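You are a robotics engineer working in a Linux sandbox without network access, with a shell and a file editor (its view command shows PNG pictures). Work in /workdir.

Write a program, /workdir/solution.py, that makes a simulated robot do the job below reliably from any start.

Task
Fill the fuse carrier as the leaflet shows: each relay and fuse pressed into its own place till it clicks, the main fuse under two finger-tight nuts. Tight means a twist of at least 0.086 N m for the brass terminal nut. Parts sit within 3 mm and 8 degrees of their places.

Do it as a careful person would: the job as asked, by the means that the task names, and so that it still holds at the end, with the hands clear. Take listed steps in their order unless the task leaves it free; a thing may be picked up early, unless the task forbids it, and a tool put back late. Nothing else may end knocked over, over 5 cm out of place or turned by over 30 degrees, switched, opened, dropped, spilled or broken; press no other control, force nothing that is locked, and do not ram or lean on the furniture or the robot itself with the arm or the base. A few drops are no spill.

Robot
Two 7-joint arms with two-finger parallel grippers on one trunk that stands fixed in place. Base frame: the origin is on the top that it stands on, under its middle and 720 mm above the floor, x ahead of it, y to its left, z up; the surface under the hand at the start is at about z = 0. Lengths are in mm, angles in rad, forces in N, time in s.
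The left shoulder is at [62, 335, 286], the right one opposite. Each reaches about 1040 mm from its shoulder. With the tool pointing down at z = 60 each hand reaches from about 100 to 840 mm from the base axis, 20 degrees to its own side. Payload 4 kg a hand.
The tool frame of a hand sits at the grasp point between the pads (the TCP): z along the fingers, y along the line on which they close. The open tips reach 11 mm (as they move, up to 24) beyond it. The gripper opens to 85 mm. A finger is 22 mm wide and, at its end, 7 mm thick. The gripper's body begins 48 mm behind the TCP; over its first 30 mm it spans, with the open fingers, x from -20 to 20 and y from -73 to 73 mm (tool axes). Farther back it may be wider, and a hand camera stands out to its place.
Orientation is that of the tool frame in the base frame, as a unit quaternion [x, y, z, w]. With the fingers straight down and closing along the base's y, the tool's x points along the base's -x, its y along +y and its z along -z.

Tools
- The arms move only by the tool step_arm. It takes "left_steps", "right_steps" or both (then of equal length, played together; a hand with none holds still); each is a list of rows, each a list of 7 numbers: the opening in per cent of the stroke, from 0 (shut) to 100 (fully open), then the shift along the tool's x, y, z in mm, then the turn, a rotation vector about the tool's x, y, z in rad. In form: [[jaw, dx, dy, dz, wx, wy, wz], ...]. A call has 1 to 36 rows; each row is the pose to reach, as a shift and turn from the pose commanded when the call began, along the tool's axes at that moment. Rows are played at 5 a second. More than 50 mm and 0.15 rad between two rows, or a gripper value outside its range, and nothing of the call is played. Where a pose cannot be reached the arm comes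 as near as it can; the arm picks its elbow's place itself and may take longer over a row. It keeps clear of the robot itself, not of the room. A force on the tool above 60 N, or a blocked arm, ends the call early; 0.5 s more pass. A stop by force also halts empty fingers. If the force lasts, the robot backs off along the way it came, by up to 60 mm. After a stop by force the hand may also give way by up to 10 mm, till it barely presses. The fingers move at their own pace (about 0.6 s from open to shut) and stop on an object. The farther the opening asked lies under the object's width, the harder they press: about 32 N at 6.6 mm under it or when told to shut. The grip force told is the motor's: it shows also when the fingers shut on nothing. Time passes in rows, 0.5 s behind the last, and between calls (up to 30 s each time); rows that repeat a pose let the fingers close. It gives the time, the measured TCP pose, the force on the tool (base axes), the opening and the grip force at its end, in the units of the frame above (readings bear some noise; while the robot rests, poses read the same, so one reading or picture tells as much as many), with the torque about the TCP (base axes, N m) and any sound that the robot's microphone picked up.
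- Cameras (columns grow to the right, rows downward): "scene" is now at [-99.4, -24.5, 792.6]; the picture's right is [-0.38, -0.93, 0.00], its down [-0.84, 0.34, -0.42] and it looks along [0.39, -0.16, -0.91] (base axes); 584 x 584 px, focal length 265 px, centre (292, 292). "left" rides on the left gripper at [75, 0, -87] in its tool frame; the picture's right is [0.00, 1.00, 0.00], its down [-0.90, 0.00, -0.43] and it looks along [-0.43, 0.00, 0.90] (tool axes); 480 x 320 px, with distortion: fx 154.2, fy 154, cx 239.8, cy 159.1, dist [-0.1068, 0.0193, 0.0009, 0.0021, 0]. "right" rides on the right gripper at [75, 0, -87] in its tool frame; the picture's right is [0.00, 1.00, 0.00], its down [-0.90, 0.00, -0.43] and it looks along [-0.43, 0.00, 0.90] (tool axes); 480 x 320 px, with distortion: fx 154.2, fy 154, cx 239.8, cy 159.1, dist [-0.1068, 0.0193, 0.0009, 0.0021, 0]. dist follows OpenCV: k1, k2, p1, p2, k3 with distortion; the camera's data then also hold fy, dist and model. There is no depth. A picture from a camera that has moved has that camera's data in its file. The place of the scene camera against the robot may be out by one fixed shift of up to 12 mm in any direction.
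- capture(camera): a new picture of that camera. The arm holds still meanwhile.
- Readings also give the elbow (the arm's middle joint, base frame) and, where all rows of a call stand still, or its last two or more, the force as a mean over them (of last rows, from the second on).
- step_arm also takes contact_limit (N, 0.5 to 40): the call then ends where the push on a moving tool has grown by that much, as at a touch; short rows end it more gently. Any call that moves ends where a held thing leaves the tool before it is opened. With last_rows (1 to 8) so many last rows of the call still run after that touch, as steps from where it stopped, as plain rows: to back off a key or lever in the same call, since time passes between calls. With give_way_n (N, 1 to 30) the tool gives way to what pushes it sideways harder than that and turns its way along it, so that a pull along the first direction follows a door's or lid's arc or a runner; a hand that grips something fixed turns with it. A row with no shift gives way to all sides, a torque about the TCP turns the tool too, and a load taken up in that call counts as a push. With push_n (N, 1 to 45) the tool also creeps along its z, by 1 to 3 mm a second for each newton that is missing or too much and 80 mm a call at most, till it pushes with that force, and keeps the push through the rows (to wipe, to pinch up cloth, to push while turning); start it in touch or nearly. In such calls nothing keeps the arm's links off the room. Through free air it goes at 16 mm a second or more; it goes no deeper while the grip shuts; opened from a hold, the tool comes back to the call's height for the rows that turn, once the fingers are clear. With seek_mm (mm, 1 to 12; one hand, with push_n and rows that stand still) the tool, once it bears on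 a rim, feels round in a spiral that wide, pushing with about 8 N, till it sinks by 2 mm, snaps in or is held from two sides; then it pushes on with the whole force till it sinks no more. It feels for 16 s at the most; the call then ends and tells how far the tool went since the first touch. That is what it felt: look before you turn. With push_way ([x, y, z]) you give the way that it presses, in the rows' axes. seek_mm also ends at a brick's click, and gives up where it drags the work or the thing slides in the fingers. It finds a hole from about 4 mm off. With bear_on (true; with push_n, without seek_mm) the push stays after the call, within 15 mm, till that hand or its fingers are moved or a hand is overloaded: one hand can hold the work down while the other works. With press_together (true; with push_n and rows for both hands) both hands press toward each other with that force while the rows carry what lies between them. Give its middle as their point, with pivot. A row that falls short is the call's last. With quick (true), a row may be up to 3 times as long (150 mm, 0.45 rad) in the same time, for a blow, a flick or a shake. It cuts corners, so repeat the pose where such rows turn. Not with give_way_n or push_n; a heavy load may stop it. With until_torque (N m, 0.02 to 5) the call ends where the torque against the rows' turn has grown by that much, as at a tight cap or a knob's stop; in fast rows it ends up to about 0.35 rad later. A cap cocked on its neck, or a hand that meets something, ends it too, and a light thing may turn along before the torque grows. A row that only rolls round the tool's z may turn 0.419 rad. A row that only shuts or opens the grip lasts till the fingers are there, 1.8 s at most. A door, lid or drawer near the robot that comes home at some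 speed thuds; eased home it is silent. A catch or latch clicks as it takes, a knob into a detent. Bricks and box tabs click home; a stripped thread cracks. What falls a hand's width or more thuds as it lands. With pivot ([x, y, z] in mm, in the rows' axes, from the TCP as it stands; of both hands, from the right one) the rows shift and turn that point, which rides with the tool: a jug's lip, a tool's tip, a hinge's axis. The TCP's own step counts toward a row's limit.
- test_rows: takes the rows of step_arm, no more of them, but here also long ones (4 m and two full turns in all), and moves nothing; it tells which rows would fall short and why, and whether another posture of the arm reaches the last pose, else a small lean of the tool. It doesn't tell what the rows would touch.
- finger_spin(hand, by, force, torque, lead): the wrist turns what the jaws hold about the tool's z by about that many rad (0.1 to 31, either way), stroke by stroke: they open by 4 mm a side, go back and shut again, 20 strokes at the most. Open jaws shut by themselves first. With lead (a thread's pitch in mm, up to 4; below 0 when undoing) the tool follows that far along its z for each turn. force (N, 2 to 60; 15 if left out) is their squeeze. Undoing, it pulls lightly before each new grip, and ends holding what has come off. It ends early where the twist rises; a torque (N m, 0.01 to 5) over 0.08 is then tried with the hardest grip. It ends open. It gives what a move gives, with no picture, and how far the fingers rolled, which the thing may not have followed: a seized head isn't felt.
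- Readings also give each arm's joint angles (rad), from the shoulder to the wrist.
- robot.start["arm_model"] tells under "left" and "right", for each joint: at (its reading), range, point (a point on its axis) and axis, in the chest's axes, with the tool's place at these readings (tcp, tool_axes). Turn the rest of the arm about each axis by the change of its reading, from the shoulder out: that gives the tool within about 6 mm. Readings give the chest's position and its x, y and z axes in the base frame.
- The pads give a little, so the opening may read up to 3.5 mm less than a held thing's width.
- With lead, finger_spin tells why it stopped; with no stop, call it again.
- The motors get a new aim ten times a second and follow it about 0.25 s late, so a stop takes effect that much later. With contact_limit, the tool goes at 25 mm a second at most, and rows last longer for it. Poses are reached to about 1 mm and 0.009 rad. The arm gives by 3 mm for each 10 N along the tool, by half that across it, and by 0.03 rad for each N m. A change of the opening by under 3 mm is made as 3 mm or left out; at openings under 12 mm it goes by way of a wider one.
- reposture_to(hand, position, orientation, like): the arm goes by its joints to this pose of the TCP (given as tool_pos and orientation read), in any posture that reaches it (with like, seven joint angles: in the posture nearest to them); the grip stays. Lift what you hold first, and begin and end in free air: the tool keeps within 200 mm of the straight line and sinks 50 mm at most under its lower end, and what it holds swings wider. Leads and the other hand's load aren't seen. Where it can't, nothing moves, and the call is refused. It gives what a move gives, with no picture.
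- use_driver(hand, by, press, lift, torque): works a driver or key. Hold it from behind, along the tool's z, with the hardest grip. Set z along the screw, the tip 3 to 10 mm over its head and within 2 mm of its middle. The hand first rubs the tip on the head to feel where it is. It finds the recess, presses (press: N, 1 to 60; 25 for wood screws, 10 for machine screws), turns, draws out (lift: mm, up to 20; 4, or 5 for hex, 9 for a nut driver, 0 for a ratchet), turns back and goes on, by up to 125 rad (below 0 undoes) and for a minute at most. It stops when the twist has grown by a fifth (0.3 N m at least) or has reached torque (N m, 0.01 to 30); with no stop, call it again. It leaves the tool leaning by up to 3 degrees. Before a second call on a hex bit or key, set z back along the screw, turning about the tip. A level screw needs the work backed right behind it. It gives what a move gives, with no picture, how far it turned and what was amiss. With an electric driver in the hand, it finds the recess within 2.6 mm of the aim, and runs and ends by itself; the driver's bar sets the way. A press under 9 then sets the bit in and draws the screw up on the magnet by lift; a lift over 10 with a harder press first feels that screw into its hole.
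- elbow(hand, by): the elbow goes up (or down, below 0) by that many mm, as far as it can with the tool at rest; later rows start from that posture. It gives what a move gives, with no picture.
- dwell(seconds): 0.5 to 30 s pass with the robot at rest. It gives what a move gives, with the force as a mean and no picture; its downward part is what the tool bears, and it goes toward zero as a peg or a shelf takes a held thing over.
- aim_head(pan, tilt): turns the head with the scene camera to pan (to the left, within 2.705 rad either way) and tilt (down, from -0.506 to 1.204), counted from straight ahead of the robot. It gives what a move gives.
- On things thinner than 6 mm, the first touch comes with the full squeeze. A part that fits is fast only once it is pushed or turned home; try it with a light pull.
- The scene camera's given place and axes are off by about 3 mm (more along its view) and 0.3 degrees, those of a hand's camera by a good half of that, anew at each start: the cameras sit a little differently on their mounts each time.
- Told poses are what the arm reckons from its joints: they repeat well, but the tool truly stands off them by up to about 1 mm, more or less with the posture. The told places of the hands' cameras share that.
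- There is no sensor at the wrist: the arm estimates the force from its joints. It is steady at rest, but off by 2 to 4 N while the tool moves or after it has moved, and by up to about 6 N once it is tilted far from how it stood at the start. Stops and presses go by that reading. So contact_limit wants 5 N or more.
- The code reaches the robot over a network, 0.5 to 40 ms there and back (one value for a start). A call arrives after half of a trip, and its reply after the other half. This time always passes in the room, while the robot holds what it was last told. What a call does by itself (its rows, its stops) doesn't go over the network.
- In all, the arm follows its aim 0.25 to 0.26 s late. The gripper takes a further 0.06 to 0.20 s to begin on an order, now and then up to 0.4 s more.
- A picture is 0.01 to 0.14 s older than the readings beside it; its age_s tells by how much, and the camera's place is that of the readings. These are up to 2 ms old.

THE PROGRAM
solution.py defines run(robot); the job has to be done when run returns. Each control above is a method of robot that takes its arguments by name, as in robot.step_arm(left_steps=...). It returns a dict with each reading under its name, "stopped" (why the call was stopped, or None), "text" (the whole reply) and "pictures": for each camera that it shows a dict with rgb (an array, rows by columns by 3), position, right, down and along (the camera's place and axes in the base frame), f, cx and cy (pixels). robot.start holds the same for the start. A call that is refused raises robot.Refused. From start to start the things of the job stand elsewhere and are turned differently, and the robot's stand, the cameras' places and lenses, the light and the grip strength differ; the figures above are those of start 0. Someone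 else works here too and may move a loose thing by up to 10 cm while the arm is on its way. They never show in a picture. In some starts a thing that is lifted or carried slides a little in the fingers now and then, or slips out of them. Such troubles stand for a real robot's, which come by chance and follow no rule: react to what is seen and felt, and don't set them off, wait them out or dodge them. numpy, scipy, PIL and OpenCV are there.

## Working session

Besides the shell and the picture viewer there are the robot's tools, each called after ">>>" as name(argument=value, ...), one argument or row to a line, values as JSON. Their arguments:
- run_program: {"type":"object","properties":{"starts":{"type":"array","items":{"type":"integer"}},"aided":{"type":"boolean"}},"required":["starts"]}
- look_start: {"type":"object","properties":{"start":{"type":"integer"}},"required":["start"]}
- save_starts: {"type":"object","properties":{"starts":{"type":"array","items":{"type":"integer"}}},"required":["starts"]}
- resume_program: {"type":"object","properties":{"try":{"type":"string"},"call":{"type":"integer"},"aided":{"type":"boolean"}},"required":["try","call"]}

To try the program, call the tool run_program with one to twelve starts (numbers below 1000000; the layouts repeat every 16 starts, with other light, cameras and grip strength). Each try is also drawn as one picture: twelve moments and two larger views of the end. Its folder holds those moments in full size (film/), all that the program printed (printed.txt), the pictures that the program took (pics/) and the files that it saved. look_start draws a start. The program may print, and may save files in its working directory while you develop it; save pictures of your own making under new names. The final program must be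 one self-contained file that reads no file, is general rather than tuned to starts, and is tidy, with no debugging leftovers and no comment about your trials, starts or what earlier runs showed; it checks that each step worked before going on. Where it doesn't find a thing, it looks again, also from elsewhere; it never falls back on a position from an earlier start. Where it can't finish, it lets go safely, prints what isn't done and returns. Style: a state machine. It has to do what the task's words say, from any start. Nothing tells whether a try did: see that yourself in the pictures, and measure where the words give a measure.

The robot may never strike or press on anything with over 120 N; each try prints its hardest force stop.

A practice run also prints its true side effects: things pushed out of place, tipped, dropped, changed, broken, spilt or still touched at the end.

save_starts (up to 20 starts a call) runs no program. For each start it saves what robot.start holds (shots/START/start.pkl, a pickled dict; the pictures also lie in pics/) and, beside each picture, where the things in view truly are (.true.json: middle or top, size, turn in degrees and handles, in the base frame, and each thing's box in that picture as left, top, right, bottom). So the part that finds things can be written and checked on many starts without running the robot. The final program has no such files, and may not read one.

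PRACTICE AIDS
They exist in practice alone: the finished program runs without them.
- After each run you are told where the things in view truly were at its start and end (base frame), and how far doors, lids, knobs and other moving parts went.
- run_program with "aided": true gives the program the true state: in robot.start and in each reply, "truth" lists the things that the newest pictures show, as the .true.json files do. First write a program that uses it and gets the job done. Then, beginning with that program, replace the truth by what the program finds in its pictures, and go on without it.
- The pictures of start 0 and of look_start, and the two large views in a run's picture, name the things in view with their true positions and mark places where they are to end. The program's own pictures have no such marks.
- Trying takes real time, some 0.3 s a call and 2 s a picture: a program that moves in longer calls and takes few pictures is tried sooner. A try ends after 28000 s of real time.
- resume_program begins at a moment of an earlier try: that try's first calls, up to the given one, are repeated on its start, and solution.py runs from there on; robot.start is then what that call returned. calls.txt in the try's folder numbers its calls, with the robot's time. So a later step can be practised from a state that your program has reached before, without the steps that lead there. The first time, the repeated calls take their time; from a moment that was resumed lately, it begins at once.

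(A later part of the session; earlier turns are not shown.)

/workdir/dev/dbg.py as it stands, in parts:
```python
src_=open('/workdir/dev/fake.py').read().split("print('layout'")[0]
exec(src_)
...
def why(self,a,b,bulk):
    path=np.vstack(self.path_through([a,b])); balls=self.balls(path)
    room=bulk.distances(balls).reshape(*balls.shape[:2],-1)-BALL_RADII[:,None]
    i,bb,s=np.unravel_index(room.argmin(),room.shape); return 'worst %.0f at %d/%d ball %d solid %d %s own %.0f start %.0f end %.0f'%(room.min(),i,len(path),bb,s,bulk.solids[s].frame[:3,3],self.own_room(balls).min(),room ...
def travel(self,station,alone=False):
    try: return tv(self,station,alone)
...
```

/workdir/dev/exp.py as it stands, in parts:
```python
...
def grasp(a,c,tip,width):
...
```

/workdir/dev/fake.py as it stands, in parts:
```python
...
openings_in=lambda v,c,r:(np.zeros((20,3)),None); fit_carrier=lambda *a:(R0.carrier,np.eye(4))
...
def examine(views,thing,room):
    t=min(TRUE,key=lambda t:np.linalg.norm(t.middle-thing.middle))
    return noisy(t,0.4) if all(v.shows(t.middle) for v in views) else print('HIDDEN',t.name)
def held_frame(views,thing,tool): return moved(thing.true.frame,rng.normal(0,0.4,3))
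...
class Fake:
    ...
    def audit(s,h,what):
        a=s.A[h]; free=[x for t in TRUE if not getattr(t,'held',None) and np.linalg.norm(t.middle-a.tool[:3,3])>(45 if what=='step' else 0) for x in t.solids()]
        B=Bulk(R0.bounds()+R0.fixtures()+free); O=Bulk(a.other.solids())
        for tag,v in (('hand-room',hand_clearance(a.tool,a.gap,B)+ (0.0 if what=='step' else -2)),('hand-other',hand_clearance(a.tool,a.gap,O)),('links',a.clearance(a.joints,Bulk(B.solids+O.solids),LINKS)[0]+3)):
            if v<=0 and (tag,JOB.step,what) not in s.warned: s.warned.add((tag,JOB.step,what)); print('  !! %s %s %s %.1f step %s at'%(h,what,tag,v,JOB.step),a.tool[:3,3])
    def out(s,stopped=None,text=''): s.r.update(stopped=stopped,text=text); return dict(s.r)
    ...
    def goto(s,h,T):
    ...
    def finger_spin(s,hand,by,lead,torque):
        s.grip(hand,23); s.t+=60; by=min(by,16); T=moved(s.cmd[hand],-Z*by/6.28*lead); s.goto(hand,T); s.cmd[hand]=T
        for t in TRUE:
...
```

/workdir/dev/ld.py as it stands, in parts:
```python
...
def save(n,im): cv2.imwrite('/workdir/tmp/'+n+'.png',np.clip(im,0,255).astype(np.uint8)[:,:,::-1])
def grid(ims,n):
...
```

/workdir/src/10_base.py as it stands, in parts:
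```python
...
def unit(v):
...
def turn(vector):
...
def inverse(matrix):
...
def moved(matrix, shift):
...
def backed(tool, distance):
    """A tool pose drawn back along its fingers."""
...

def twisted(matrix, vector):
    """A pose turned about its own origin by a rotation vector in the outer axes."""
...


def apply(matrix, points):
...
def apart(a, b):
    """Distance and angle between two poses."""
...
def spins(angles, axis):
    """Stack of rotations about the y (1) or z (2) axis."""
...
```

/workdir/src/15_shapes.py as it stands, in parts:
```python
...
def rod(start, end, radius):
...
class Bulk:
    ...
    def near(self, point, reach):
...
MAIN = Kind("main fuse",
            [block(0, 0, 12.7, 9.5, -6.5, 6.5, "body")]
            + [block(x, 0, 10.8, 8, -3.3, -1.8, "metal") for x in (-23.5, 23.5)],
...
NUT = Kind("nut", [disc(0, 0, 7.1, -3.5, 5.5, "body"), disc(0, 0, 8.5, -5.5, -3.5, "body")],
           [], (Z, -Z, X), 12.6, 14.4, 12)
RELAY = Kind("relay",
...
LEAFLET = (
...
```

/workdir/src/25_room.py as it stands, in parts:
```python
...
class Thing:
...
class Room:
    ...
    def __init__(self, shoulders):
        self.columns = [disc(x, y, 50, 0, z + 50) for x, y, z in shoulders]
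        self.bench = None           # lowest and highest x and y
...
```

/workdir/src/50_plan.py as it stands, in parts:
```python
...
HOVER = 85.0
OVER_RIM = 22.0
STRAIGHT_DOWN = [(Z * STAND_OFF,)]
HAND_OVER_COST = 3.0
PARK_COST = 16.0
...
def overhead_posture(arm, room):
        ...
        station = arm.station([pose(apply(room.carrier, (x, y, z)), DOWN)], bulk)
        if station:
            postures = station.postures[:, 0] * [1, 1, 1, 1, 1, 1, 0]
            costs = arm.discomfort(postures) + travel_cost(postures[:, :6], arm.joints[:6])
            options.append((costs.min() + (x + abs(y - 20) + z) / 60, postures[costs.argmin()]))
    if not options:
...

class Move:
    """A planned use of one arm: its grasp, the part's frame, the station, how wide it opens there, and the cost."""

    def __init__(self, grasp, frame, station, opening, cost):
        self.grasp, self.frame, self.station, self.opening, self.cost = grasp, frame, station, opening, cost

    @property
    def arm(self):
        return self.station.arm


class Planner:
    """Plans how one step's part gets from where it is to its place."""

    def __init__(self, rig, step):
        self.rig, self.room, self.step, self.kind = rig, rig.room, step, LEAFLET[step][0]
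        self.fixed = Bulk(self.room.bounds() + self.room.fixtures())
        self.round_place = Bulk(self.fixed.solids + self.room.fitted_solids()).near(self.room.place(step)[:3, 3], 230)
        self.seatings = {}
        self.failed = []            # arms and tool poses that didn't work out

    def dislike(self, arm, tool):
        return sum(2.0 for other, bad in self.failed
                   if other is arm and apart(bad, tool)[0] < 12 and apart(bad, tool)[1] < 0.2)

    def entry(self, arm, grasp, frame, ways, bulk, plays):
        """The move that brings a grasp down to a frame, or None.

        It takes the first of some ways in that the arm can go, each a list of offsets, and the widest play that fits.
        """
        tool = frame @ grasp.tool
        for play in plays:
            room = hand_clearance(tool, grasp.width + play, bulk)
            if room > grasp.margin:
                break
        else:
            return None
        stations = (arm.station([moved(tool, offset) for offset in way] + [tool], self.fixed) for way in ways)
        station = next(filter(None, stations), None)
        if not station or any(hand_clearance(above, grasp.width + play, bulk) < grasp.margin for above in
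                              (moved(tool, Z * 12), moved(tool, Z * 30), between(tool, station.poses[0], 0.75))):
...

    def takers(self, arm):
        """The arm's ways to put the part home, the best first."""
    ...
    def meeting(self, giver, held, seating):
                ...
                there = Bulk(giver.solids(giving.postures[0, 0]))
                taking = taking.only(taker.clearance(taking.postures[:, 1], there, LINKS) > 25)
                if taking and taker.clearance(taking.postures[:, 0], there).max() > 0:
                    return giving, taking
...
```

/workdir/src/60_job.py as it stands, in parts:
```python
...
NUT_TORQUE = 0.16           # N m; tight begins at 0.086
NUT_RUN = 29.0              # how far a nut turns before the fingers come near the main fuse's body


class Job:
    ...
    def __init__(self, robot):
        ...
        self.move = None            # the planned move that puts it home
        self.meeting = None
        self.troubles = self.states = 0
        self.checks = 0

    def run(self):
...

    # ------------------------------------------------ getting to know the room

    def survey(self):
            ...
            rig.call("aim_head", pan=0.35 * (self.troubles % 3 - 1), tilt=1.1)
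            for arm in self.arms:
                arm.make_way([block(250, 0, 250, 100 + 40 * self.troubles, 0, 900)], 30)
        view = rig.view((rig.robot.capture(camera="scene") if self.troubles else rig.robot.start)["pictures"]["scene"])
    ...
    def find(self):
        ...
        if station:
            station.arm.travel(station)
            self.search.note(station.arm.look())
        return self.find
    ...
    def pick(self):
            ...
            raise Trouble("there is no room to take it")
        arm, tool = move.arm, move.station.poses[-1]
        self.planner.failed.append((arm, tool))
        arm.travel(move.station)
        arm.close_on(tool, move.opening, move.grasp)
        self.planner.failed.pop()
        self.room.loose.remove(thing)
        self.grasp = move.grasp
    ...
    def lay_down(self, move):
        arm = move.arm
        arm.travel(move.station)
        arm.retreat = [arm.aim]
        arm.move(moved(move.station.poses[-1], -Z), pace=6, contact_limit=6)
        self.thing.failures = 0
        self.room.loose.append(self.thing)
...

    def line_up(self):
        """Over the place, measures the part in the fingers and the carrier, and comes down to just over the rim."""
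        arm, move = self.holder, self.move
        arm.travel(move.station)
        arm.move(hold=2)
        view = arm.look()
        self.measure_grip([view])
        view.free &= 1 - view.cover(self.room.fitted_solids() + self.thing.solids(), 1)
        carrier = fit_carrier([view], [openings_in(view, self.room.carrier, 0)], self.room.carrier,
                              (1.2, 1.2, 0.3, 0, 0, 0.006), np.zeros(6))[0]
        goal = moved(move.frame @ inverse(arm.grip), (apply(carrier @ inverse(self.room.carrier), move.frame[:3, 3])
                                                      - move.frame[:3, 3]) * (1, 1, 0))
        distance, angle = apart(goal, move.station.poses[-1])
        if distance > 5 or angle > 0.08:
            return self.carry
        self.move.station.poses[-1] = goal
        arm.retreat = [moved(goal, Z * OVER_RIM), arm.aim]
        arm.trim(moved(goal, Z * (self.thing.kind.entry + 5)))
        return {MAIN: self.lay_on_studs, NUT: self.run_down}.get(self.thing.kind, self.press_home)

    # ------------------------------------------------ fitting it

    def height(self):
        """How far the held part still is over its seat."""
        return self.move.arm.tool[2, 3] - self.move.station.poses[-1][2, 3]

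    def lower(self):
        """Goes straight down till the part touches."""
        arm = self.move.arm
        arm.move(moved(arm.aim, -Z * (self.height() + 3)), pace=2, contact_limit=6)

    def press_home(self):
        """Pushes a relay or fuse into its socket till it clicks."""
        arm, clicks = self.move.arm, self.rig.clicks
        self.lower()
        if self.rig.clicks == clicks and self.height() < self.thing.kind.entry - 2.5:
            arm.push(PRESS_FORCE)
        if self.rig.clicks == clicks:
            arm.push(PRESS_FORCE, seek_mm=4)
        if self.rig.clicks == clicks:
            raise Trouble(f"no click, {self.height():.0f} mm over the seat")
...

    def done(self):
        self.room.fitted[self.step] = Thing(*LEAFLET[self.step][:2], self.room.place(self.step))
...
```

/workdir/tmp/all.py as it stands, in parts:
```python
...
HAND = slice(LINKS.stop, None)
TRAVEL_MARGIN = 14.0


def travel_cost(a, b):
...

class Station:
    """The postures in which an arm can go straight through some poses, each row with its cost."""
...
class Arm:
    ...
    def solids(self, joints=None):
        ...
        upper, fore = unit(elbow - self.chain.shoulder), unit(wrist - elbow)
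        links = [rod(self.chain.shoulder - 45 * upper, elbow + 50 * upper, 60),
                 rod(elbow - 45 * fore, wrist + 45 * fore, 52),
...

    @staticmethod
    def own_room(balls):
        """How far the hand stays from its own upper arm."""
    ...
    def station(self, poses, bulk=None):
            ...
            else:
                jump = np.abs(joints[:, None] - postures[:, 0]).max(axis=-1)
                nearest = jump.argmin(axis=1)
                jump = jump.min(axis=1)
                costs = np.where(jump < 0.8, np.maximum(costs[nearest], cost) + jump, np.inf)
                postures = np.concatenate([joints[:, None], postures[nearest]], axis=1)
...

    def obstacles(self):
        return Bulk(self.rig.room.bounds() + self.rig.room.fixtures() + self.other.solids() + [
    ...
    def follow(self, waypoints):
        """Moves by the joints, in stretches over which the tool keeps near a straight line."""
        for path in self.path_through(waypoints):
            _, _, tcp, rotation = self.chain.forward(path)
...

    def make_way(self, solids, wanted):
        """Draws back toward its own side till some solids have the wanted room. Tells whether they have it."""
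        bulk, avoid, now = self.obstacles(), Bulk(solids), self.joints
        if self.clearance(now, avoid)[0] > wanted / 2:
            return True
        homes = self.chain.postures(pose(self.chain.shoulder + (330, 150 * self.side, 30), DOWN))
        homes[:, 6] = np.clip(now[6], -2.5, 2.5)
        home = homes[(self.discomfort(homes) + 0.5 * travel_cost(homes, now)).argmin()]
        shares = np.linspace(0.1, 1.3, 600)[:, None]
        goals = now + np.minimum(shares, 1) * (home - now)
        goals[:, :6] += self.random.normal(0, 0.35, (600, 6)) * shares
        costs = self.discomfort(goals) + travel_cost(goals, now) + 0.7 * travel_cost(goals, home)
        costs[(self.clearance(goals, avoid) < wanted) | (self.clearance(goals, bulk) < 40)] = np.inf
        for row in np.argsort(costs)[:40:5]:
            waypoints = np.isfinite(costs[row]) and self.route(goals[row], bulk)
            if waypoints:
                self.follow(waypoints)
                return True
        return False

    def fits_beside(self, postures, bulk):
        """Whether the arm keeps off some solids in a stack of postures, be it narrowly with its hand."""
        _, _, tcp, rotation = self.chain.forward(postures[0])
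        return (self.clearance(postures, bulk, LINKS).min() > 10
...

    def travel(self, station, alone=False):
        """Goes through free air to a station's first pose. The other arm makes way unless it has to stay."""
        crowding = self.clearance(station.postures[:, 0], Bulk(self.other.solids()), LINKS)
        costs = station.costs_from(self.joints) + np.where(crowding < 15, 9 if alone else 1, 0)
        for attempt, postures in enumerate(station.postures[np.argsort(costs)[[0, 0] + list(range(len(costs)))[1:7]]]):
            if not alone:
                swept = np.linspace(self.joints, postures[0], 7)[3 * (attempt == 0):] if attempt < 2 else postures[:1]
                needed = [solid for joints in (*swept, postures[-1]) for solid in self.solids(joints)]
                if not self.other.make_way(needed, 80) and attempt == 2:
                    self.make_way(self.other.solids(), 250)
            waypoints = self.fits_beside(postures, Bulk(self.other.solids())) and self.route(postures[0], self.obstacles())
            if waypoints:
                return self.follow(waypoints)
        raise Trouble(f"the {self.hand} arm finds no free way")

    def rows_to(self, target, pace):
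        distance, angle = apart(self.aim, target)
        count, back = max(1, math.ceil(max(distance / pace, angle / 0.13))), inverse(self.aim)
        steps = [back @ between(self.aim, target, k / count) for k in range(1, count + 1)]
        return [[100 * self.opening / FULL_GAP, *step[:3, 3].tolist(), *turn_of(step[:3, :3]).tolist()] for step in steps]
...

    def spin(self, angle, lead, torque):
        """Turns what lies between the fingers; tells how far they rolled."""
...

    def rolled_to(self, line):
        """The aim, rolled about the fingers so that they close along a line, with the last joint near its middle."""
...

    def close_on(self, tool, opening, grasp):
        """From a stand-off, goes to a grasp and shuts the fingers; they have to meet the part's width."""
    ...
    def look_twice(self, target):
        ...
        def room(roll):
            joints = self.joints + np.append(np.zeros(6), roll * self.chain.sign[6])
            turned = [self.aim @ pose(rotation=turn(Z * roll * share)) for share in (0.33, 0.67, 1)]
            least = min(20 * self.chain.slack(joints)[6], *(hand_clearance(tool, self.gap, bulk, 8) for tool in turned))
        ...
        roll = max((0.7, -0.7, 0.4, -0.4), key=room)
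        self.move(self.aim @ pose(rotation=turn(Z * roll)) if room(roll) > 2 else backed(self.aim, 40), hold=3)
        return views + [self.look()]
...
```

```bash
cd /workdir; export OMP_NUM_THREADS=1; python3 - <<'E'
s=open('/workdir/src/45_arm.py').read()
a=s.index('    @staticmethod\n    def path_through'); b=s.index('    def obstacles(self')
s=s[:a]+'''    def room_table(self, joints, bulk):
        """All the distances that a stack of postures has to keep; a load stays low and over the bench."""
        balls = self.balls(joints)
        room = bulk.distances(balls).reshape(*balls.shape[:2], -1) - BALL_RADII[:, None]
        room = np.c_[room.reshape(len(joints), -1), self.own_room(balls)]
        if self.load:
            tcp, (low, high) = self.chain.forward(joints)[2], self.rig.room.bench
            room = np.c_[room, tcp[:, :2] - low - 60, high - 150 - tcp[:, :2], 450 - tcp[:, 2]]
        return room

    def route(self, goal, bulk):
        """Waypoints of a free path by the joints, or None. Two trees of postures grow till they meet.

        What is closer than the margin at either end may only fall back from there.
        """
        ends = np.array([self.joints, goal])
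        at_ends = self.room_table(ends, bulk)

        def free(a, b):
            path = joint_path(a, b)
            away = np.abs(path - ends[:, None]).max(axis=2, keepdims=True)
            needed = np.minimum((at_ends[:, None] - 2 + 15 * away).min(axis=0), TRAVEL_MARGIN)
            return bool((self.room_table(path, bulk) >= needed).all())

        if free(*ends):
            return list(ends)
        trees = [[[ends[0]]], [[ends[1]]]]
        for count in range(500):
            spread = min(0.2 + count / 300, 1.0) * np.array([1, 1, 1, 1, 1, 1, 0.4])
            aim = self.random.normal(ends[0] + self.random.uniform(-0.2, 1.2) * (ends[1] - ends[0]), spread)
            aim = np.clip(aim, self.chain.range[:, 0] + 0.12, self.chain.range[:, 1] - 0.12)
            branches = []
            for tree, reach in zip(trees[::1 - 2 * (count % 2)], (0.5, 9)):
                branch = tree[travel_cost(np.array([branch[-1] for branch in tree]), aim).argmin()]
                aim = branch[-1] + (aim - branch[-1]) * min(1, reach / np.abs(aim - branch[-1]).max())
                if not free(branch[-1], aim):
                    break
                tree.append(branch + [aim])
                branches.append(tree[-1])
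            else:
                first, second = branches[::1 - 2 * (count % 2)]
                return shortened(first + second[-2::-1], free)
        return None

'''+s[b:]
s=s.replace('''class Station:''','''def joint_path(a, b):
    """Postures along a move by the joints, close enough for no part of the arm to jump."""
    return np.linspace(a, b, math.ceil(np.abs(b - a) @ (14, 14, 11, 11, 6, 6, 2)) + 2)


def shortened(waypoints, free):
    """A path without the waypoints that it can do without, and with the others drawn in."""
    for _ in range(3):
        i = 1
        while i < len(waypoints) - 1:
            before, after = waypoints[i - 1], waypoints[i + 1]
            inward = 0.7 * waypoints[i] + 0.15 * (before + after)
            if free(before, after):
                del waypoints[i]
                continue
            if free(before, inward) and free(inward, after):
                waypoints[i] = inward
            i += 1
    return waypoints


class Station:''')
s=s.replace("for path in self.path_through(waypoints):","for path in map(joint_path, waypoints, waypoints[1:]):")
a=s.index('    def make_way(self'); b=s.index('    def fits_beside')
s=s[:a]+'''    def make_way(self, solids, wanted):
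        """Draws back toward its own side, so that some solids have the wanted room or as much as may be."""
        bulk, avoid, now = self.obstacles(), Bulk(solids), self.joints
        room = self.clearance(now, avoid)[0]
        if room > wanted / 2:
            return
        goals = []
        for azimuth, radius, height in self.random.uniform((-0.1, 280, -60), (1.6, 560, 160), (14, 3)):
            offset = (radius * math.cos(azimuth), self.side * radius * math.sin(azimuth), height)
            goals.append(self.chain.postures(pose(self.chain.shoulder + offset, DOWN)))
        goals = np.vstack(goals)
        goals[:, 6] = np.clip(now[6], -2.5, 2.5)
        goals = goals[np.argsort(travel_cost(goals, now))[:400]]
        goals = np.vstack([now + share * (goals - now) for share in (0.35, 0.65, 1)])
        rooms = self.clearance(goals, avoid)
        costs = self.discomfort(goals) + travel_cost(goals, now) + np.maximum(wanted - rooms, 0) / 12
        costs[(rooms < max(room, 0) + 10) | (self.clearance(goals, bulk) < 30)] = np.inf
        for row in np.argsort(costs)[:30:10]:
            waypoints = np.isfinite(costs[row]) and self.route(goals[row], bulk)
            if waypoints:
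                return self.follow(waypoints)

'''+s[b:]
a=s.index('    def travel(self'); b=s.index('    def rows_to')
s=s[:a]+'''    def travel(self, station, alone=False):
        """Goes through free air to a station's first pose. The other arm makes way unless it has to stay."""
        crowding = self.clearance(station.postures[:, 0], Bulk(self.other.solids()), LINKS)
        order = np.argsort(station.costs_from(self.joints) + np.where(crowding < 15, 9 if alone else 1, 0))
        for attempt, share in enumerate((0, 0, 0.1, 0.25, 0.5)):
            postures = station.postures[order[int(share * len(order))]]
            if attempt == 1 and not self.load:
                self.make_way(self.other.solids(), 200)
            if not alone:
                swept = np.linspace(self.joints, postures[0], 7)[4:]
                self.other.make_way([solid for joints in (*swept, postures[-1]) for solid in self.solids(joints)], 80)
            waypoints = self.fits_beside(postures, Bulk(self.other.solids())) and self.route(postures[0], self.obstacles())
            if waypoints:
                return self.follow(waypoints)
        raise Trouble(f"the {self.hand} arm finds no free way")

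'''+s[b:]
open('/workdir/src/45_arm.py','w').write(s)

s=open('/workdir/src/25_room.py').read()
s=s.replace("self.columns = [disc(x, y, 50, 0, z + 50) for x, y, z in shoulders]","self.columns = [disc(x, y, radius, low, z + high) for x, y, z in shoulders\n                        for radius, low, high in ((50, 0, 0), (62, z - 55, 60))]")
open('/workdir/src/25_room.py','w').write(s)

s=open('/workdir/src/50_plan.py').read()
s=s.replace('''            if station:
                return station
        return None
''','''            if station:
                return station
        return self.lookout(target, distance + 45) if distance < 330 else None
''')
s=s.replace('''        taking = taking.only(taker.clearance''','''        taking = taking.only(taker.clearance''')
open('/workdir/src/50_plan.py','w').write(s)
s=open('/workdir/dev/fake.py').read()
s=s.replace("if v<=0 and (tag","if v<=0 and not(JOB.step in (1,2) and what=='step' and a.tool[2,3]<88 and a.tool[2,3]>70) and (tag")
open('/workdir/dev/fake.py','w').write(s)
s=open('/workdir/dev/dbg.py').read()
s=s.replace("np.vstack(self.path_through([a,b]))","joint_path(a,b)").replace("[:3]:","[:1]:").replace("N[0]>5","N[0]>2")
open('/workdir/dev/dbg.py','w').write(s)
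E
cat > dev/many.sh <<'E'
#!/bin/bash
# usage: many.sh script starts...
sc=$1; shift; export OMP_NUM_THREADS=1
printf '%s\n' "$@" | xargs -P2 -I{} sh -c "timeout 500 python3 /workdir/dev/$sc.py {} > /workdir/tmp/f{}.txt 2>&1"
for s in "$@"; do echo "== $s"; grep -v '^layout' /workdir/tmp/f$s.txt | sed -E 's/(find ){3,}/find* /g; s/ (fuse )?for \([^)]*\)//' | cut -c1-200 | uniq | head -${N:-9}; done
E
chmod +x dev/many.sh; dev/many.sh dbg 1 4 5 7 12 0
```

```text
== 1
HIDDEN black relay
  !! left step links -3.9 step 5 at [ 292.6 -204.1  127.2]
  !! left repo links -16.1 step 5 at [ 277.1 -188.   134.1]
FAIL left False joints [-0.1  0.7 -1.   1.7 -2.6 -1.1  2.5] [450.5 101.2 183.5] other [ 0.9 -0.5  0.6  1.7  0.6  1.7 -0.4] [ 308.7 -468.1  463.2] goal [  26.2 -220.6   97. ] 21
    [1.7 0.7 0.  1.5 0.1 0.8 2.4] 3.4 False worst -59 at 56/70 ball 12 solid 11 [  59.8 -330.2  288.4] own 274 start 48 end 6
green blade: the left arm finds no free way
FAIL left False joints [ 1.3  0.4  0.5  1.7 -0.2  1.   2.1] [325.3 -46.2 211.9] other [ 0.9 -0.5  0.6  1.7  0.6  1.7 -0.4] [ 308.7 -468.1  463.2] goal [  26.8 -220.6   97.1] 21
    [1.7 0.7 0.  1.5 0.1 0.8 2.3] 1.3 False worst 1 at 19/23 ball 16 solid 10 [  59.8 -330.2  142.9] own 280 start 56 end 5
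green blade: the left arm finds no free way
== 4
  8 green cartridge find inspect pick carry(l) park inspect pick carry(r) hand_over carry(l) line_up sim 112 cpu 5.8
  11 yellow blade find inspect pick carry(r) park inspect pick carry(r) hand_over carry(l) line_up sim 107 cpu 9.4
  15 blue blade find inspect pick carry(l) park inspect pick carry(r) hand_over carry(l) line_up sim 116 cpu 5.2
The carrier is filled.
== 5
  4 grey relay find inspect pick carry(l) park inspect pick carry(r) hand_over carry(l) line_up sim 113 cpu 8.9
  11 yellow blade find inspect pick carry(r) park inspect pick carry(r) hand_over carry(r) hand_over carry(l) line_up sim 121 cpu 10.4
  12 red blade find inspect pick carry(r) hand_over carry(r) park inspect pick carry(r) hand_over carry(l) line_up sim 118 cpu 6.9
  !! right repo hand-room -1.3 step 14 at [ 124.2 -429.5   97.7]
  14 yellow blade find inspect pick carry(r) park inspect pick carry(r) hand_over carry(l) line_up sim 108 cpu 4.8
The carrier is filled.
== 7
FAIL left False joints [ 1.9  0.5  1.2  2.4 -0.8  0.7 -1.6] [200.3 120.2  97.9] other [ 1.2 -0.9  1.2  1.4  1.   1.8 -0.7] [ 278.4 -727.5  353.9] goal [ 196.6 -322.5  162. ] 21
    [ 1.5  1.   0.6  0.7 -0.5  1.5 -1.2] 2.9 False worst 2 at 47/48 ball 14 solid 30 [  10.1 -489.9  417.3] own 192 start 37 end 2
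brass nut: the left arm finds no free way
FAIL left False joints [ 1.9  0.5  1.2  2.4 -0.8  0.7 -1.6] [200.3 120.2  97.9] other [ 1.2 -0.9  1.2  1.4  1.   1.8 -0.7] [ 278.4 -727.5  353.9] goal [ 196.6 -322.5  162. ] 21
    [ 1.5  1.   0.6  0.7 -0.5  1.5 -1.2] 2.9 False worst 2 at 47/48 ball 14 solid 30 [  10.1 -489.9  417.3] own 192 start 37 end 2
brass nut: the left arm finds no free way
FAIL left False joints [ 1.9  0.5  1.2  2.4 -0.8  0.7 -1.6] [200.3 120.2  97.9] other [ 1.2 -0.9  1.2  1.4  1.   1.8 -0.7] [ 278.4 -727.5  353.9] goal [ 196.6 -322.5  162. ] 21
    [ 1.5  1.   0.6  0.7 -0.5  1.5 -1.2] 2.9 False worst 2 at 47/48 ball 14 solid 30 [  10.1 -489.9  417.3] own 192 start 37 end 2
== 12
FAIL left False joints [ 1.1  1.   0.3  1.  -0.3  1.2 -2.2] [ 410.1 -211.8   98.2] other [ 0.7 -0.7  1.1  1.7  0.8  1.6 -0.2] [ 165.1 -683.1  365.3] goal [ 202.6 -320.5  162. ] 22
    [ 1.3  1.  -0.3  0.7  0.3  1.5 -1.5] 1.6 False worst 4 at 20/21 ball 14 solid 30 [ -42.7 -424.1  446.9] own 264 start 37 end 4
brass nut: the left arm finds no free way
FAIL left False joints [ 1.1  1.   0.3  1.  -0.3  1.2 -2.2] [ 410.1 -211.8   98.2] other [ 0.7 -0.7  1.1  1.7  0.8  1.6 -0.2] [ 165.1 -683.1  365.3] goal [ 202.6 -320.5  162. ] 22
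    [ 1.3  1.  -0.3  0.7  0.3  1.5 -1.5] 1.6 False worst 4 at 20/21 ball 14 solid 30 [ -42.7 -424.1  446.9] own 264 start 37 end 4
brass nut: the left arm finds no free way
FAIL left False joints [ 1.1  1.   0.3  1.  -0.3  1.2 -2.2] [ 410.1 -211.8   98.2] other [ 0.7 -0.7  1.1  1.7  0.8  1.6 -0.2] [ 165.1 -683.1  365.3] goal [ 202.6 -320.5  162. ] 22
    [ 1.3  1.  -0.3  0.7  0.3  1.5 -1.5] 1.6 False worst 4 at 20/21 ball 14 solid 30 [ -42.7 -424.1  446.9] own 264 start 37 end 4
== 0
  11 yellow blade find inspect pick carry(l) park inspect pick carry(r) hand_over carry(l) line_up sim 102 cpu 11.1
HIDDEN red blade fuse
  12 red blade find inspect find inspect find inspect find inspect find inspect find inspect pick carry(l) park inspect pick carry(r) hand_over carry(l) line_up sim 158 cpu 7.6
The carrier is filled.
```

```bash
cd /workdir; export OMP_NUM_THREADS=1; python3 - <<'E'
s=open('/workdir/src/15_shapes.py').read()
s=s.replace("[], (Z, -Z, X), 12.6, 14.4, 12)","[], (Z, -Z, X), 12.6, 14.4, 2)")
open('/workdir/src/15_shapes.py','w').write(s)

s=open('/workdir/src/50_plan.py').read()
a=s.index('class Move:'); b=s.index('    def takers(self')
s=s[:a]+'''class Move:
    """A planned use of one arm: its grasp, the part's frame, the station, how wide it opens there, and the cost."""

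    def __init__(self, grasp, frame, station, opening, cost):
        self.grasp, self.frame, self.station, self.opening, self.cost = grasp, frame, station, opening, cost
        self.arm, self.tool = station.arm, frame @ grasp.tool


class Planner:
    """Plans how one step's part gets from where it is to its place."""

    def __init__(self, rig, step):
        self.rig, self.room, self.step, self.kind = rig, rig.room, step, LEAFLET[step][0]
        self.fixed = Bulk(self.room.bounds() + self.room.fixtures())
        self.round_place = Bulk(self.fixed.solids + self.room.fitted_solids()).near(self.room.place(step)[:3, 3], 260)
        self.seatings = {}
        self.shunned = []

    def shun(self, arm, tool):
        """Notes an arm's pose that didn't work out."""
        self.shunned.append((arm, tool))
        self.seatings.clear()

    def dislike(self, arm, tool):
        return sum(1.5 for other, bad in self.shunned
                   if other is arm and apart(bad, tool)[0] < 25 and apart(bad, tool)[1] < 0.3)

    def entry(self, arm, grasp, frame, ways, bulk, plays, rolls=()):
        """The move that brings a grasp down to a frame, or None.

        It takes the first of some ways in that the arm can go, each a list of offsets, and the widest play that fits.
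        Once there, the hand has to be free for the given rolls.
        """
        tool = frame @ grasp.tool
        for play in plays:
            room = hand_clearance(tool, grasp.width + play, bulk)
            if room > grasp.margin:
                break
        else:
            return None
        rolled = [rolled_by(moved(tool, Z * 5), roll) for roll in rolls]
        stations = (arm.station([moved(tool, offset) for offset in way] + [tool] + rolled, self.fixed) for way in ways)
        station = next(filter(None, stations), None)
        if not station or any(hand_clearance(passed, grasp.width + play, bulk) < grasp.margin for passed in
                              [moved(tool, Z * 12), moved(tool, Z * 30), station.poses[0]] + rolled):
            return None
        cost = 0.1 * (plays[0] - play) + 0.3 * max(1.7 - room, 0) + self.dislike(arm, tool)
        return Move(grasp, frame, station, grasp.width + play, cost)

    def may_seat(self, grasp):
        if self.kind is NUT:
            return grasp.lean < 0.06 and np.linalg.norm(inverse(grasp.tool)[:2, 3]) < 1.8
        return grasp.lean < 0.5

    def seat_frames(self, grasp, inward):
        """Groups of frames in which the part may go home, each with its cost; the better groups come first.

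        A nut goes on with the fingers closing along the main fuse, and tilts a little where the arm needs that.
        """
        place = self.room.place(self.step)
        frames = [rolled_by(place, k * math.pi) for k in range(self.kind.symmetry)]
        if self.kind is not NUT:
            return [list(zip(frames, (0, 0.8)))]
        closing = math.atan2(*grasp.tool[1::-1, 1])
        tilting = np.cross(Z, unit(inward)) * np.sign(np.linalg.norm(inward) - 450)
        return [[(twisted(rolled_by(frame, -closing), tilt * tilting), 200 * tilt) for frame in frames]
                for tilt in (0, 0.02, 0.035, 0.05, 0.07, 0.1)]

    def seating(self, arm, grasp):
        """The best move that puts the part home with a grasp, or None."""
        if grasp.rough or not self.may_seat(grasp):
            return None
        if (arm, grasp) not in self.seatings:
            inward = (arm.chain.shoulder - self.room.place(self.step)[:3, 3]) * (1, 1, 0)
            ways = [(Z * HOVER + shift * unit(inward), Z * OVER_RIM) for shift in (0, 35)]
            rolls = np.linspace(0, STROKE, 7)[1:] if self.kind is NUT else ()
            moves = []
            for group in self.seat_frames(grasp, inward):
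                for frame, cost in group if not moves else ():
                    move = self.entry(arm, grasp, frame, ways, self.round_place, (9, 6, 3.5), rolls)
                    if move:
                        move.cost += cost + 4 * grasp.lean + min(move.station.costs.min(), 4)
                        moves.append(move)
            self.seatings[arm, grasp] = min(moves, key=lambda move: move.cost, default=None)
        return self.seatings[arm, grasp]

'''+s[b:]
s=s.replace("OVER_RIM = 22.0\n","OVER_RIM = 22.0\nSTROKE = 2.4                # how far the hand turns a nut with one grip\n")
s=s.replace('''                taking = taking.only(taker.clearance(taking.postures[:, 1], there, LINKS) > 25)
''','''                gone = Bulk(giver.solids(giving.postures[0, 1]))
                taking = taking.only(np.min([taker.clearance(taking.postures[:, k], bulk, LINKS)
                                             for k, bulk in ((0, there), (1, there), (1, gone))], axis=0) > 25)
''')
open('/workdir/src/50_plan.py','w').write(s)

s=open('/workdir/src/10_base.py').read()
s=s.replace('''def twisted(''','''def rolled_by(matrix, angle):
    """A pose turned about its own z."""
    return matrix @ pose(rotation=spins(angle, 2))


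def twisted(''')
open('/workdir/src/10_base.py','w').write(s)

s=open('/workdir/src/45_arm.py').read()
s=s.replace("rod(self.chain.shoulder - 45 * upper,","rod(self.chain.shoulder + 40 * upper,")
s=s.replace("+ jump, np.inf)","+ np.maximum(jump - 0.3, 0) * (jump > 0.45), np.inf)") if False else s
s=s.replace('''                jump = np.abs(joints[:, None] - postures[:, 0]).max(axis=-1)
                nearest = jump.argmin(axis=1)
                jump = jump.min(axis=1)
''','''                jump = (np.abs(joints[:, None] - postures[:, 0]) * (1, 1, 1, 1, 1, 1, 0.3)).max(axis=-1)
                nearest = jump.argmin(axis=1)
                jump = jump.min(axis=1)
''').replace("np.where(jump < 0.8,","np.where(jump < 0.7,")
a=s.index('    def rolled_to'); b=s.index('    def close_on')
s=s[:a]+s[b:]
s=s.replace("turned = [self.aim @ pose(rotation=turn(Z * roll * share)) for share","turned = [rolled_by(self.aim, roll * share) for share").replace("self.move(self.aim @ pose(rotation=turn(Z * roll)) if","self.move(rolled_by(self.aim, roll) if")
a=s.index('    def spin(self'); b=s.index('    def close_on')
s=s[:a]+'''    def stroke(self, lead, torque):
        """Turns what lies between the fingers by one stroke and opens; tells how far they rolled."""
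        self.rig.call("finger_spin", hand=self.hand, by=STROKE, lead=lead, torque=torque)
        self.aim, self.opening = self.tool, self.gap
        rolled = re.search(r"fingers rolled: *([-\\d.]+)", self.rig.readings["text"])
        return float(rolled.group(1)) if rolled else 0.0

'''+s[b:]
s=s.replace('''        count, back = max(1, math.ceil(max(distance / pace, angle / 0.13))), inverse(self.aim)
''','''        count, back = min(max(1, math.ceil(max(distance / pace, angle / 0.13))), 32), inverse(self.aim)
''')
s=s.replace("TRAVEL_MARGIN = 14.0\n","TRAVEL_MARGIN = 14.0\nSTROKE = 2.4                # how far the hand turns a nut with one grip\n")
open('/workdir/src/45_arm.py','w').write(s)
s=open('/workdir/src/50_plan.py').read().replace("STROKE = 2.4                # how far the hand turns a nut with one grip\n","")
open('/workdir/src/50_plan.py','w').write(s)

s=open('/workdir/src/60_job.py').read()
a=s.index('    def line_up'); b=s.index('    def done(self')
s=s[:a]+'''    def line_up(self):
        """Over the place, measures the part in the fingers and the carrier, and comes down to just over the rim."""
        arm, move = self.holder, self.move
        self.go(move)
        arm.move(hold=2)
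        view = arm.look()
        self.measure_grip([view])
        view.free &= 1 - view.cover(self.room.fitted_solids() + self.thing.solids(), 1)
        carrier = fit_carrier([view], [openings_in(view, self.room.carrier, 0)], self.room.carrier,
                              (1.2, 1.2, 0.3, 0, 0, 0.006), np.zeros(6))[0]
        shift = (apply(carrier @ inverse(self.room.carrier), move.frame[:3, 3]) - move.frame[:3, 3]) * (1, 1, 0)
        self.seat = moved(move.frame, shift)
        self.goal = self.seat @ inverse(arm.grip)
        distance, angle = apart(self.goal, move.tool)
        if distance > 5 or angle > 0.08 or not self.planner.may_seat(Grasp(inverse(arm.grip), 0)):
            return self.carry
        arm.retreat = [moved(self.goal, Z * OVER_RIM), arm.aim]
        arm.trim(moved(self.goal, Z * (self.thing.kind.entry + 5)))
        return {MAIN: self.lay_on_studs, NUT: self.run_down}.get(self.thing.kind, self.press_home)

    # ------------------------------------------------ fitting it

    def height(self):
        """How far the held part still is over its seat."""
        return self.move.arm.tool[2, 3] - self.goal[2, 3]

    def lower(self):
        """Goes straight down till the part touches."""
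        arm = self.move.arm
        arm.move(moved(arm.aim, -Z * (self.height() + 3)), pace=2, contact_limit=6)

    def press_home(self):
        """Pushes a relay or fuse into its socket till it clicks."""
        arm, clicks = self.move.arm, self.rig.clicks
        self.lower()
        if self.rig.clicks == clicks and self.height() < self.thing.kind.entry - 2.5:
            arm.push(PRESS_FORCE)
        if self.rig.clicks == clicks:
            arm.push(PRESS_FORCE, seek_mm=4)
        if self.rig.clicks == clicks:
            raise Trouble(f"no click, {self.height():.0f} mm over the seat")
        arm.let_go(self.move.opening)
        return self.done

    def lay_on_studs(self):
        """Lowers the main fuse over both studs."""
        self.lower()
        for _ in range(3):
            if self.height() > 2:
                self.move.arm.push(12, seek_mm=4)
                self.lower()
        if self.height() > 2:
            raise Trouble(f"it stays {self.height():.0f} mm over its seat")
        self.move.arm.let_go(self.move.opening)
        return self.done

    def over_stud(self, height):
        """The tool's pose at the start of a stroke, with the finger tips on the stud's axis at a height."""
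        return backed(pose((*self.seat[:2, 3], height), self.goal[:3, :3]), tip_reach(NUT_WIDTH))

    def run_down(self):
        """Sets a nut on its stud and spins it most of the way down."""
        arm = self.move.arm
        self.lower()
        if abs(self.height() - NUT.entry + 1.5) > 4:
            raise Trouble(f"the nut touches {self.height():.0f} mm over its seat")
        arm.load, height = None, apply(arm.tool, Z * tip_reach(NUT_WIDTH))[2]
        while height > self.room.carrier[2, 3] + MAIN.seat + MAIN.high[2] + 2.5:
            arm.stroke(THREAD_PITCH, NUT_TORQUE)
            stopped, height = self.rig.stopped, height - THREAD_PITCH * STROKE / (2 * math.pi)
            arm.reach(self.over_stud(height), opening=NUT_WIDTH + 9)
            if stopped:
                break
        return self.tighten

    def tighten(self):
        """Tightens the nut by the part of it that stands over the main fuse's body, whose height is felt first.

        It counts as tight where the twist rises at once, while a finger is over that body and can't hit its side.
        """
        arm, tight = self.move.arm, False
        if not arm.move(moved(arm.aim, -Z * 12), pace=0.6, contact_limit=5):
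            raise Trouble("the fingers don't feel the main fuse")
        level = apply(arm.tool, Z * tip_reach(NUT_WIDTH))[2]
        for stroke in range(14):
            arm.trim(self.over_stud(level + 0.9))
            tight = arm.stroke(0.02, NUT_TORQUE) < 0.5 and "twist" in (self.rig.stopped or "")
            arm.move(moved(arm.aim, Z * 2), opening=NUT_WIDTH + 9)
            arm.reach(self.over_stud(level + 4.8 if tight else level + 2.5))
            if tight:
                break
        arm.move(opening=0)
        down = 5 < arm.gap < 10
        arm.let_go(NUT_WIDTH + 9)
        if not (tight and down):
            self.search.miss(self.seat[:3, 3])
            raise Trouble("the nut isn't " + ("down" if tight else "tight"))
        return self.done

'''+s[b:]
s=s.replace("NUT_RUN = 29.0              # how far a nut turns before the fingers come near the main fuse's body\n","NUT_WIDTH = 14.5\n")
s=s.replace('''        self.meeting = None
''','''        self.meeting = None
        self.seat = self.goal = None    # the part's frame at home and the tool's pose for it, as seen from near
        self.attempt = None         # the arm and the pose that are being tried
''')
s=s.replace('''    # ------------------------------------------------ getting to know''','''    def go(self, move):
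        self.attempt = (move.arm, move.tool)
        move.arm.travel(move.station)

    # ------------------------------------------------ getting to know''')
s=s.replace('''        arm, tool = move.arm, move.station.poses[-1]
        self.planner.failed.append((arm, tool))
        arm.travel(move.station)
        arm.close_on(tool, move.opening, move.grasp)
        self.planner.failed.pop()
''','''        arm = move.arm
        self.go(move)
        arm.close_on(move.tool, move.opening, move.grasp)
        self.attempt = None
''')
s=s.replace('''        arm.travel(move.station)
        arm.retreat = [arm.aim]
        arm.move(moved(move.station.poses[-1], -Z)''','''        self.go(move)
        arm.retreat = [arm.aim]
        arm.move(moved(move.tool, -Z)''')
s=s.replace('''        station.arm.travel(station)
        views =''','''        self.attempt = (station.arm, station.poses[-1])
        station.arm.travel(station)
        self.attempt = None
        views =''')
s=s.replace('''        for arm in self.arms:
            if arm.load and arm.gap < 5:''','''        if self.attempt:
            self.planner.shun(*self.attempt)
            self.attempt = None
        for arm in self.arms:
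            if arm.load and arm.gap < 5:''')
s=s.replace('''        self.troubles = self.states = 0
        if not self.to_do:''','''        self.troubles, self.states, self.attempt = 0, 0, None
        if not self.to_do:''')
open('/workdir/src/60_job.py','w').write(s)
s=open('/workdir/dev/fake.py').read()
s=s.replace("T=moved(s.cmd[hand],-Z*by/6.28*lead); s.goto(hand,T); s.cmd[hand]=T","T0=s.cmd[hand]\n        for a in np.linspace(0,by,8): T=rolled_by(moved(T0,-Z*a/6.28*lead),a); s.goto(hand,T); s.cmd[hand]=T; s.audit(hand,'spin')").replace("s.t+=60; by=min(by,16);","s.t+=6;").replace("(45 if what=='step' else 0)","(45 if what!='repo' else 0)").replace("(0.0 if what=='step' else -2)","(0.0 if what!='repo' else -2)").replace("and what=='step' and a.tool[2,3]<88 and a.tool[2,3]>70","and what!='repo' and 70<a.tool[2,3]<88 and hand_clearance(moved(a.tool,Z*8),a.gap,B)>0")
s=s.replace("else print('HIDDEN',t.name)","else print('HIDDEN',t.name,t.middle,[(v.eye,v.project(t.middle),v.shows(t.middle)) for v in views],[save('hid',grid([v.free*255*np.ones((3,1,1)) for v in views],1).transpose(1,2,0)) for _ in ()])")
open('/workdir/dev/fake.py','w').write(s)
E
N=7 dev/many.sh dbg 1 4 7 0
```

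```text
== 1
  1 brass nut find inspect pick carry(r) park inspect pick carry(r) park inspect pick carry(r) park inspect pick carry(r) park inspect pick carry(r) park inspect pick carry(r) park inspect pick carry(
  2 brass nut find inspect pick carry(r) park inspect pick carry(r) park inspect pick carry(r) park inspect pick carry(r) park inspect pick carry(r) park inspect pick carry(r) park inspect pick carry(
  !! left repo hand-room -0.1 step 10 at [  66.6 -206.6  107. ]
  12 red blade find inspect pick carry(r) park inspect pick carry(l) hand_over carry(r) line_up sim 109 cpu 6.3
  13 orange blade find inspect pick carry(r) park inspect pick carry(l) hand_over carry(r) line_up sim 109 cpu 7.4
  14 yellow blade find inspect pick carry(l) park inspect pick carry(l) hand_over carry(r) line_up sim 108 cpu 5.9
  16 green blade find* give_up sim 1031 cpu 28.0
== 4
  1 brass nut find inspect pick carry(r) park inspect pick carry(r) park inspect pick carry(r) park inspect pick carry(r) park inspect pick carry(r) park inspect pick carry(r) park inspect pick carry(
  2 brass nut find inspect pick carry(r) park inspect pick carry(l) park inspect pick carry(l) park inspect pick carry(l) park inspect pick carry(l) park inspect pick carry(l) park inspect pick carry(
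  11 yellow blade find inspect pick carry(r) park inspect pick carry(r) hand_over carry(l) line_up sim 110 cpu 9.3
  15 blue blade find inspect pick carry(l) park inspect pick carry(r) hand_over carry(l) line_up sim 121 cpu 4.9
Not done: brass nut; brass nut for (25, -108)
== 7
  1 brass nut find inspect pick carry(r) park inspect pick carry(r) park inspect pick carry(r) park inspect pick carry(l) park inspect pick carry(l) park inspect pick carry(l) park inspect pick carry(
  2 brass nut find inspect pick carry(r) park inspect pick carry(r) park inspect pick carry(r) park inspect pick carry(r) park inspect pick carry(r) park inspect pick carry(r) park inspect pick carry(
green blade: there is no room to take it
  10 green blade find inspect pick recover find inspect pick carry(r) hand_over carry(l) line_up sim 123 cpu 9.1
  13 orange blade find inspect pick carry(r) hand_over carry(r) park inspect pick carry(r) hand_over carry(r) hand_over carry(l) line_up sim 137 cpu 8.2
  15 blue blade find inspect pick carry(r) park inspect pick carry(r) hand_over carry(l) line_up sim 109 cpu 5.2
green blade: there is no room to take it
== 0
  1 brass nut find inspect pick carry(r) park inspect pick carry(r) park inspect pick carry(r) park inspect pick carry(r) park inspect pick carry(r) park inspect pick carry(r) park inspect pick carry(
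  2 brass nut find inspect pick carry(l) park inspect pick carry(r) park inspect pick carry(r) park inspect pick carry(r) park inspect pick carry(r) park inspect pick carry(r) park inspect pick carry(
  11 yellow blade find inspect pick carry(l) park inspect pick carry(r) hand_over carry(l) line_up sim 101 cpu 14.5
  12 red blade find inspect pick carry(l) park inspect pick carry(r) hand_over carry(r) park inspect pick carry(r) hand_over carry(l) line_up sim 153 cpu 9.8
Not done: brass nut; brass nut for (25, -108)
```

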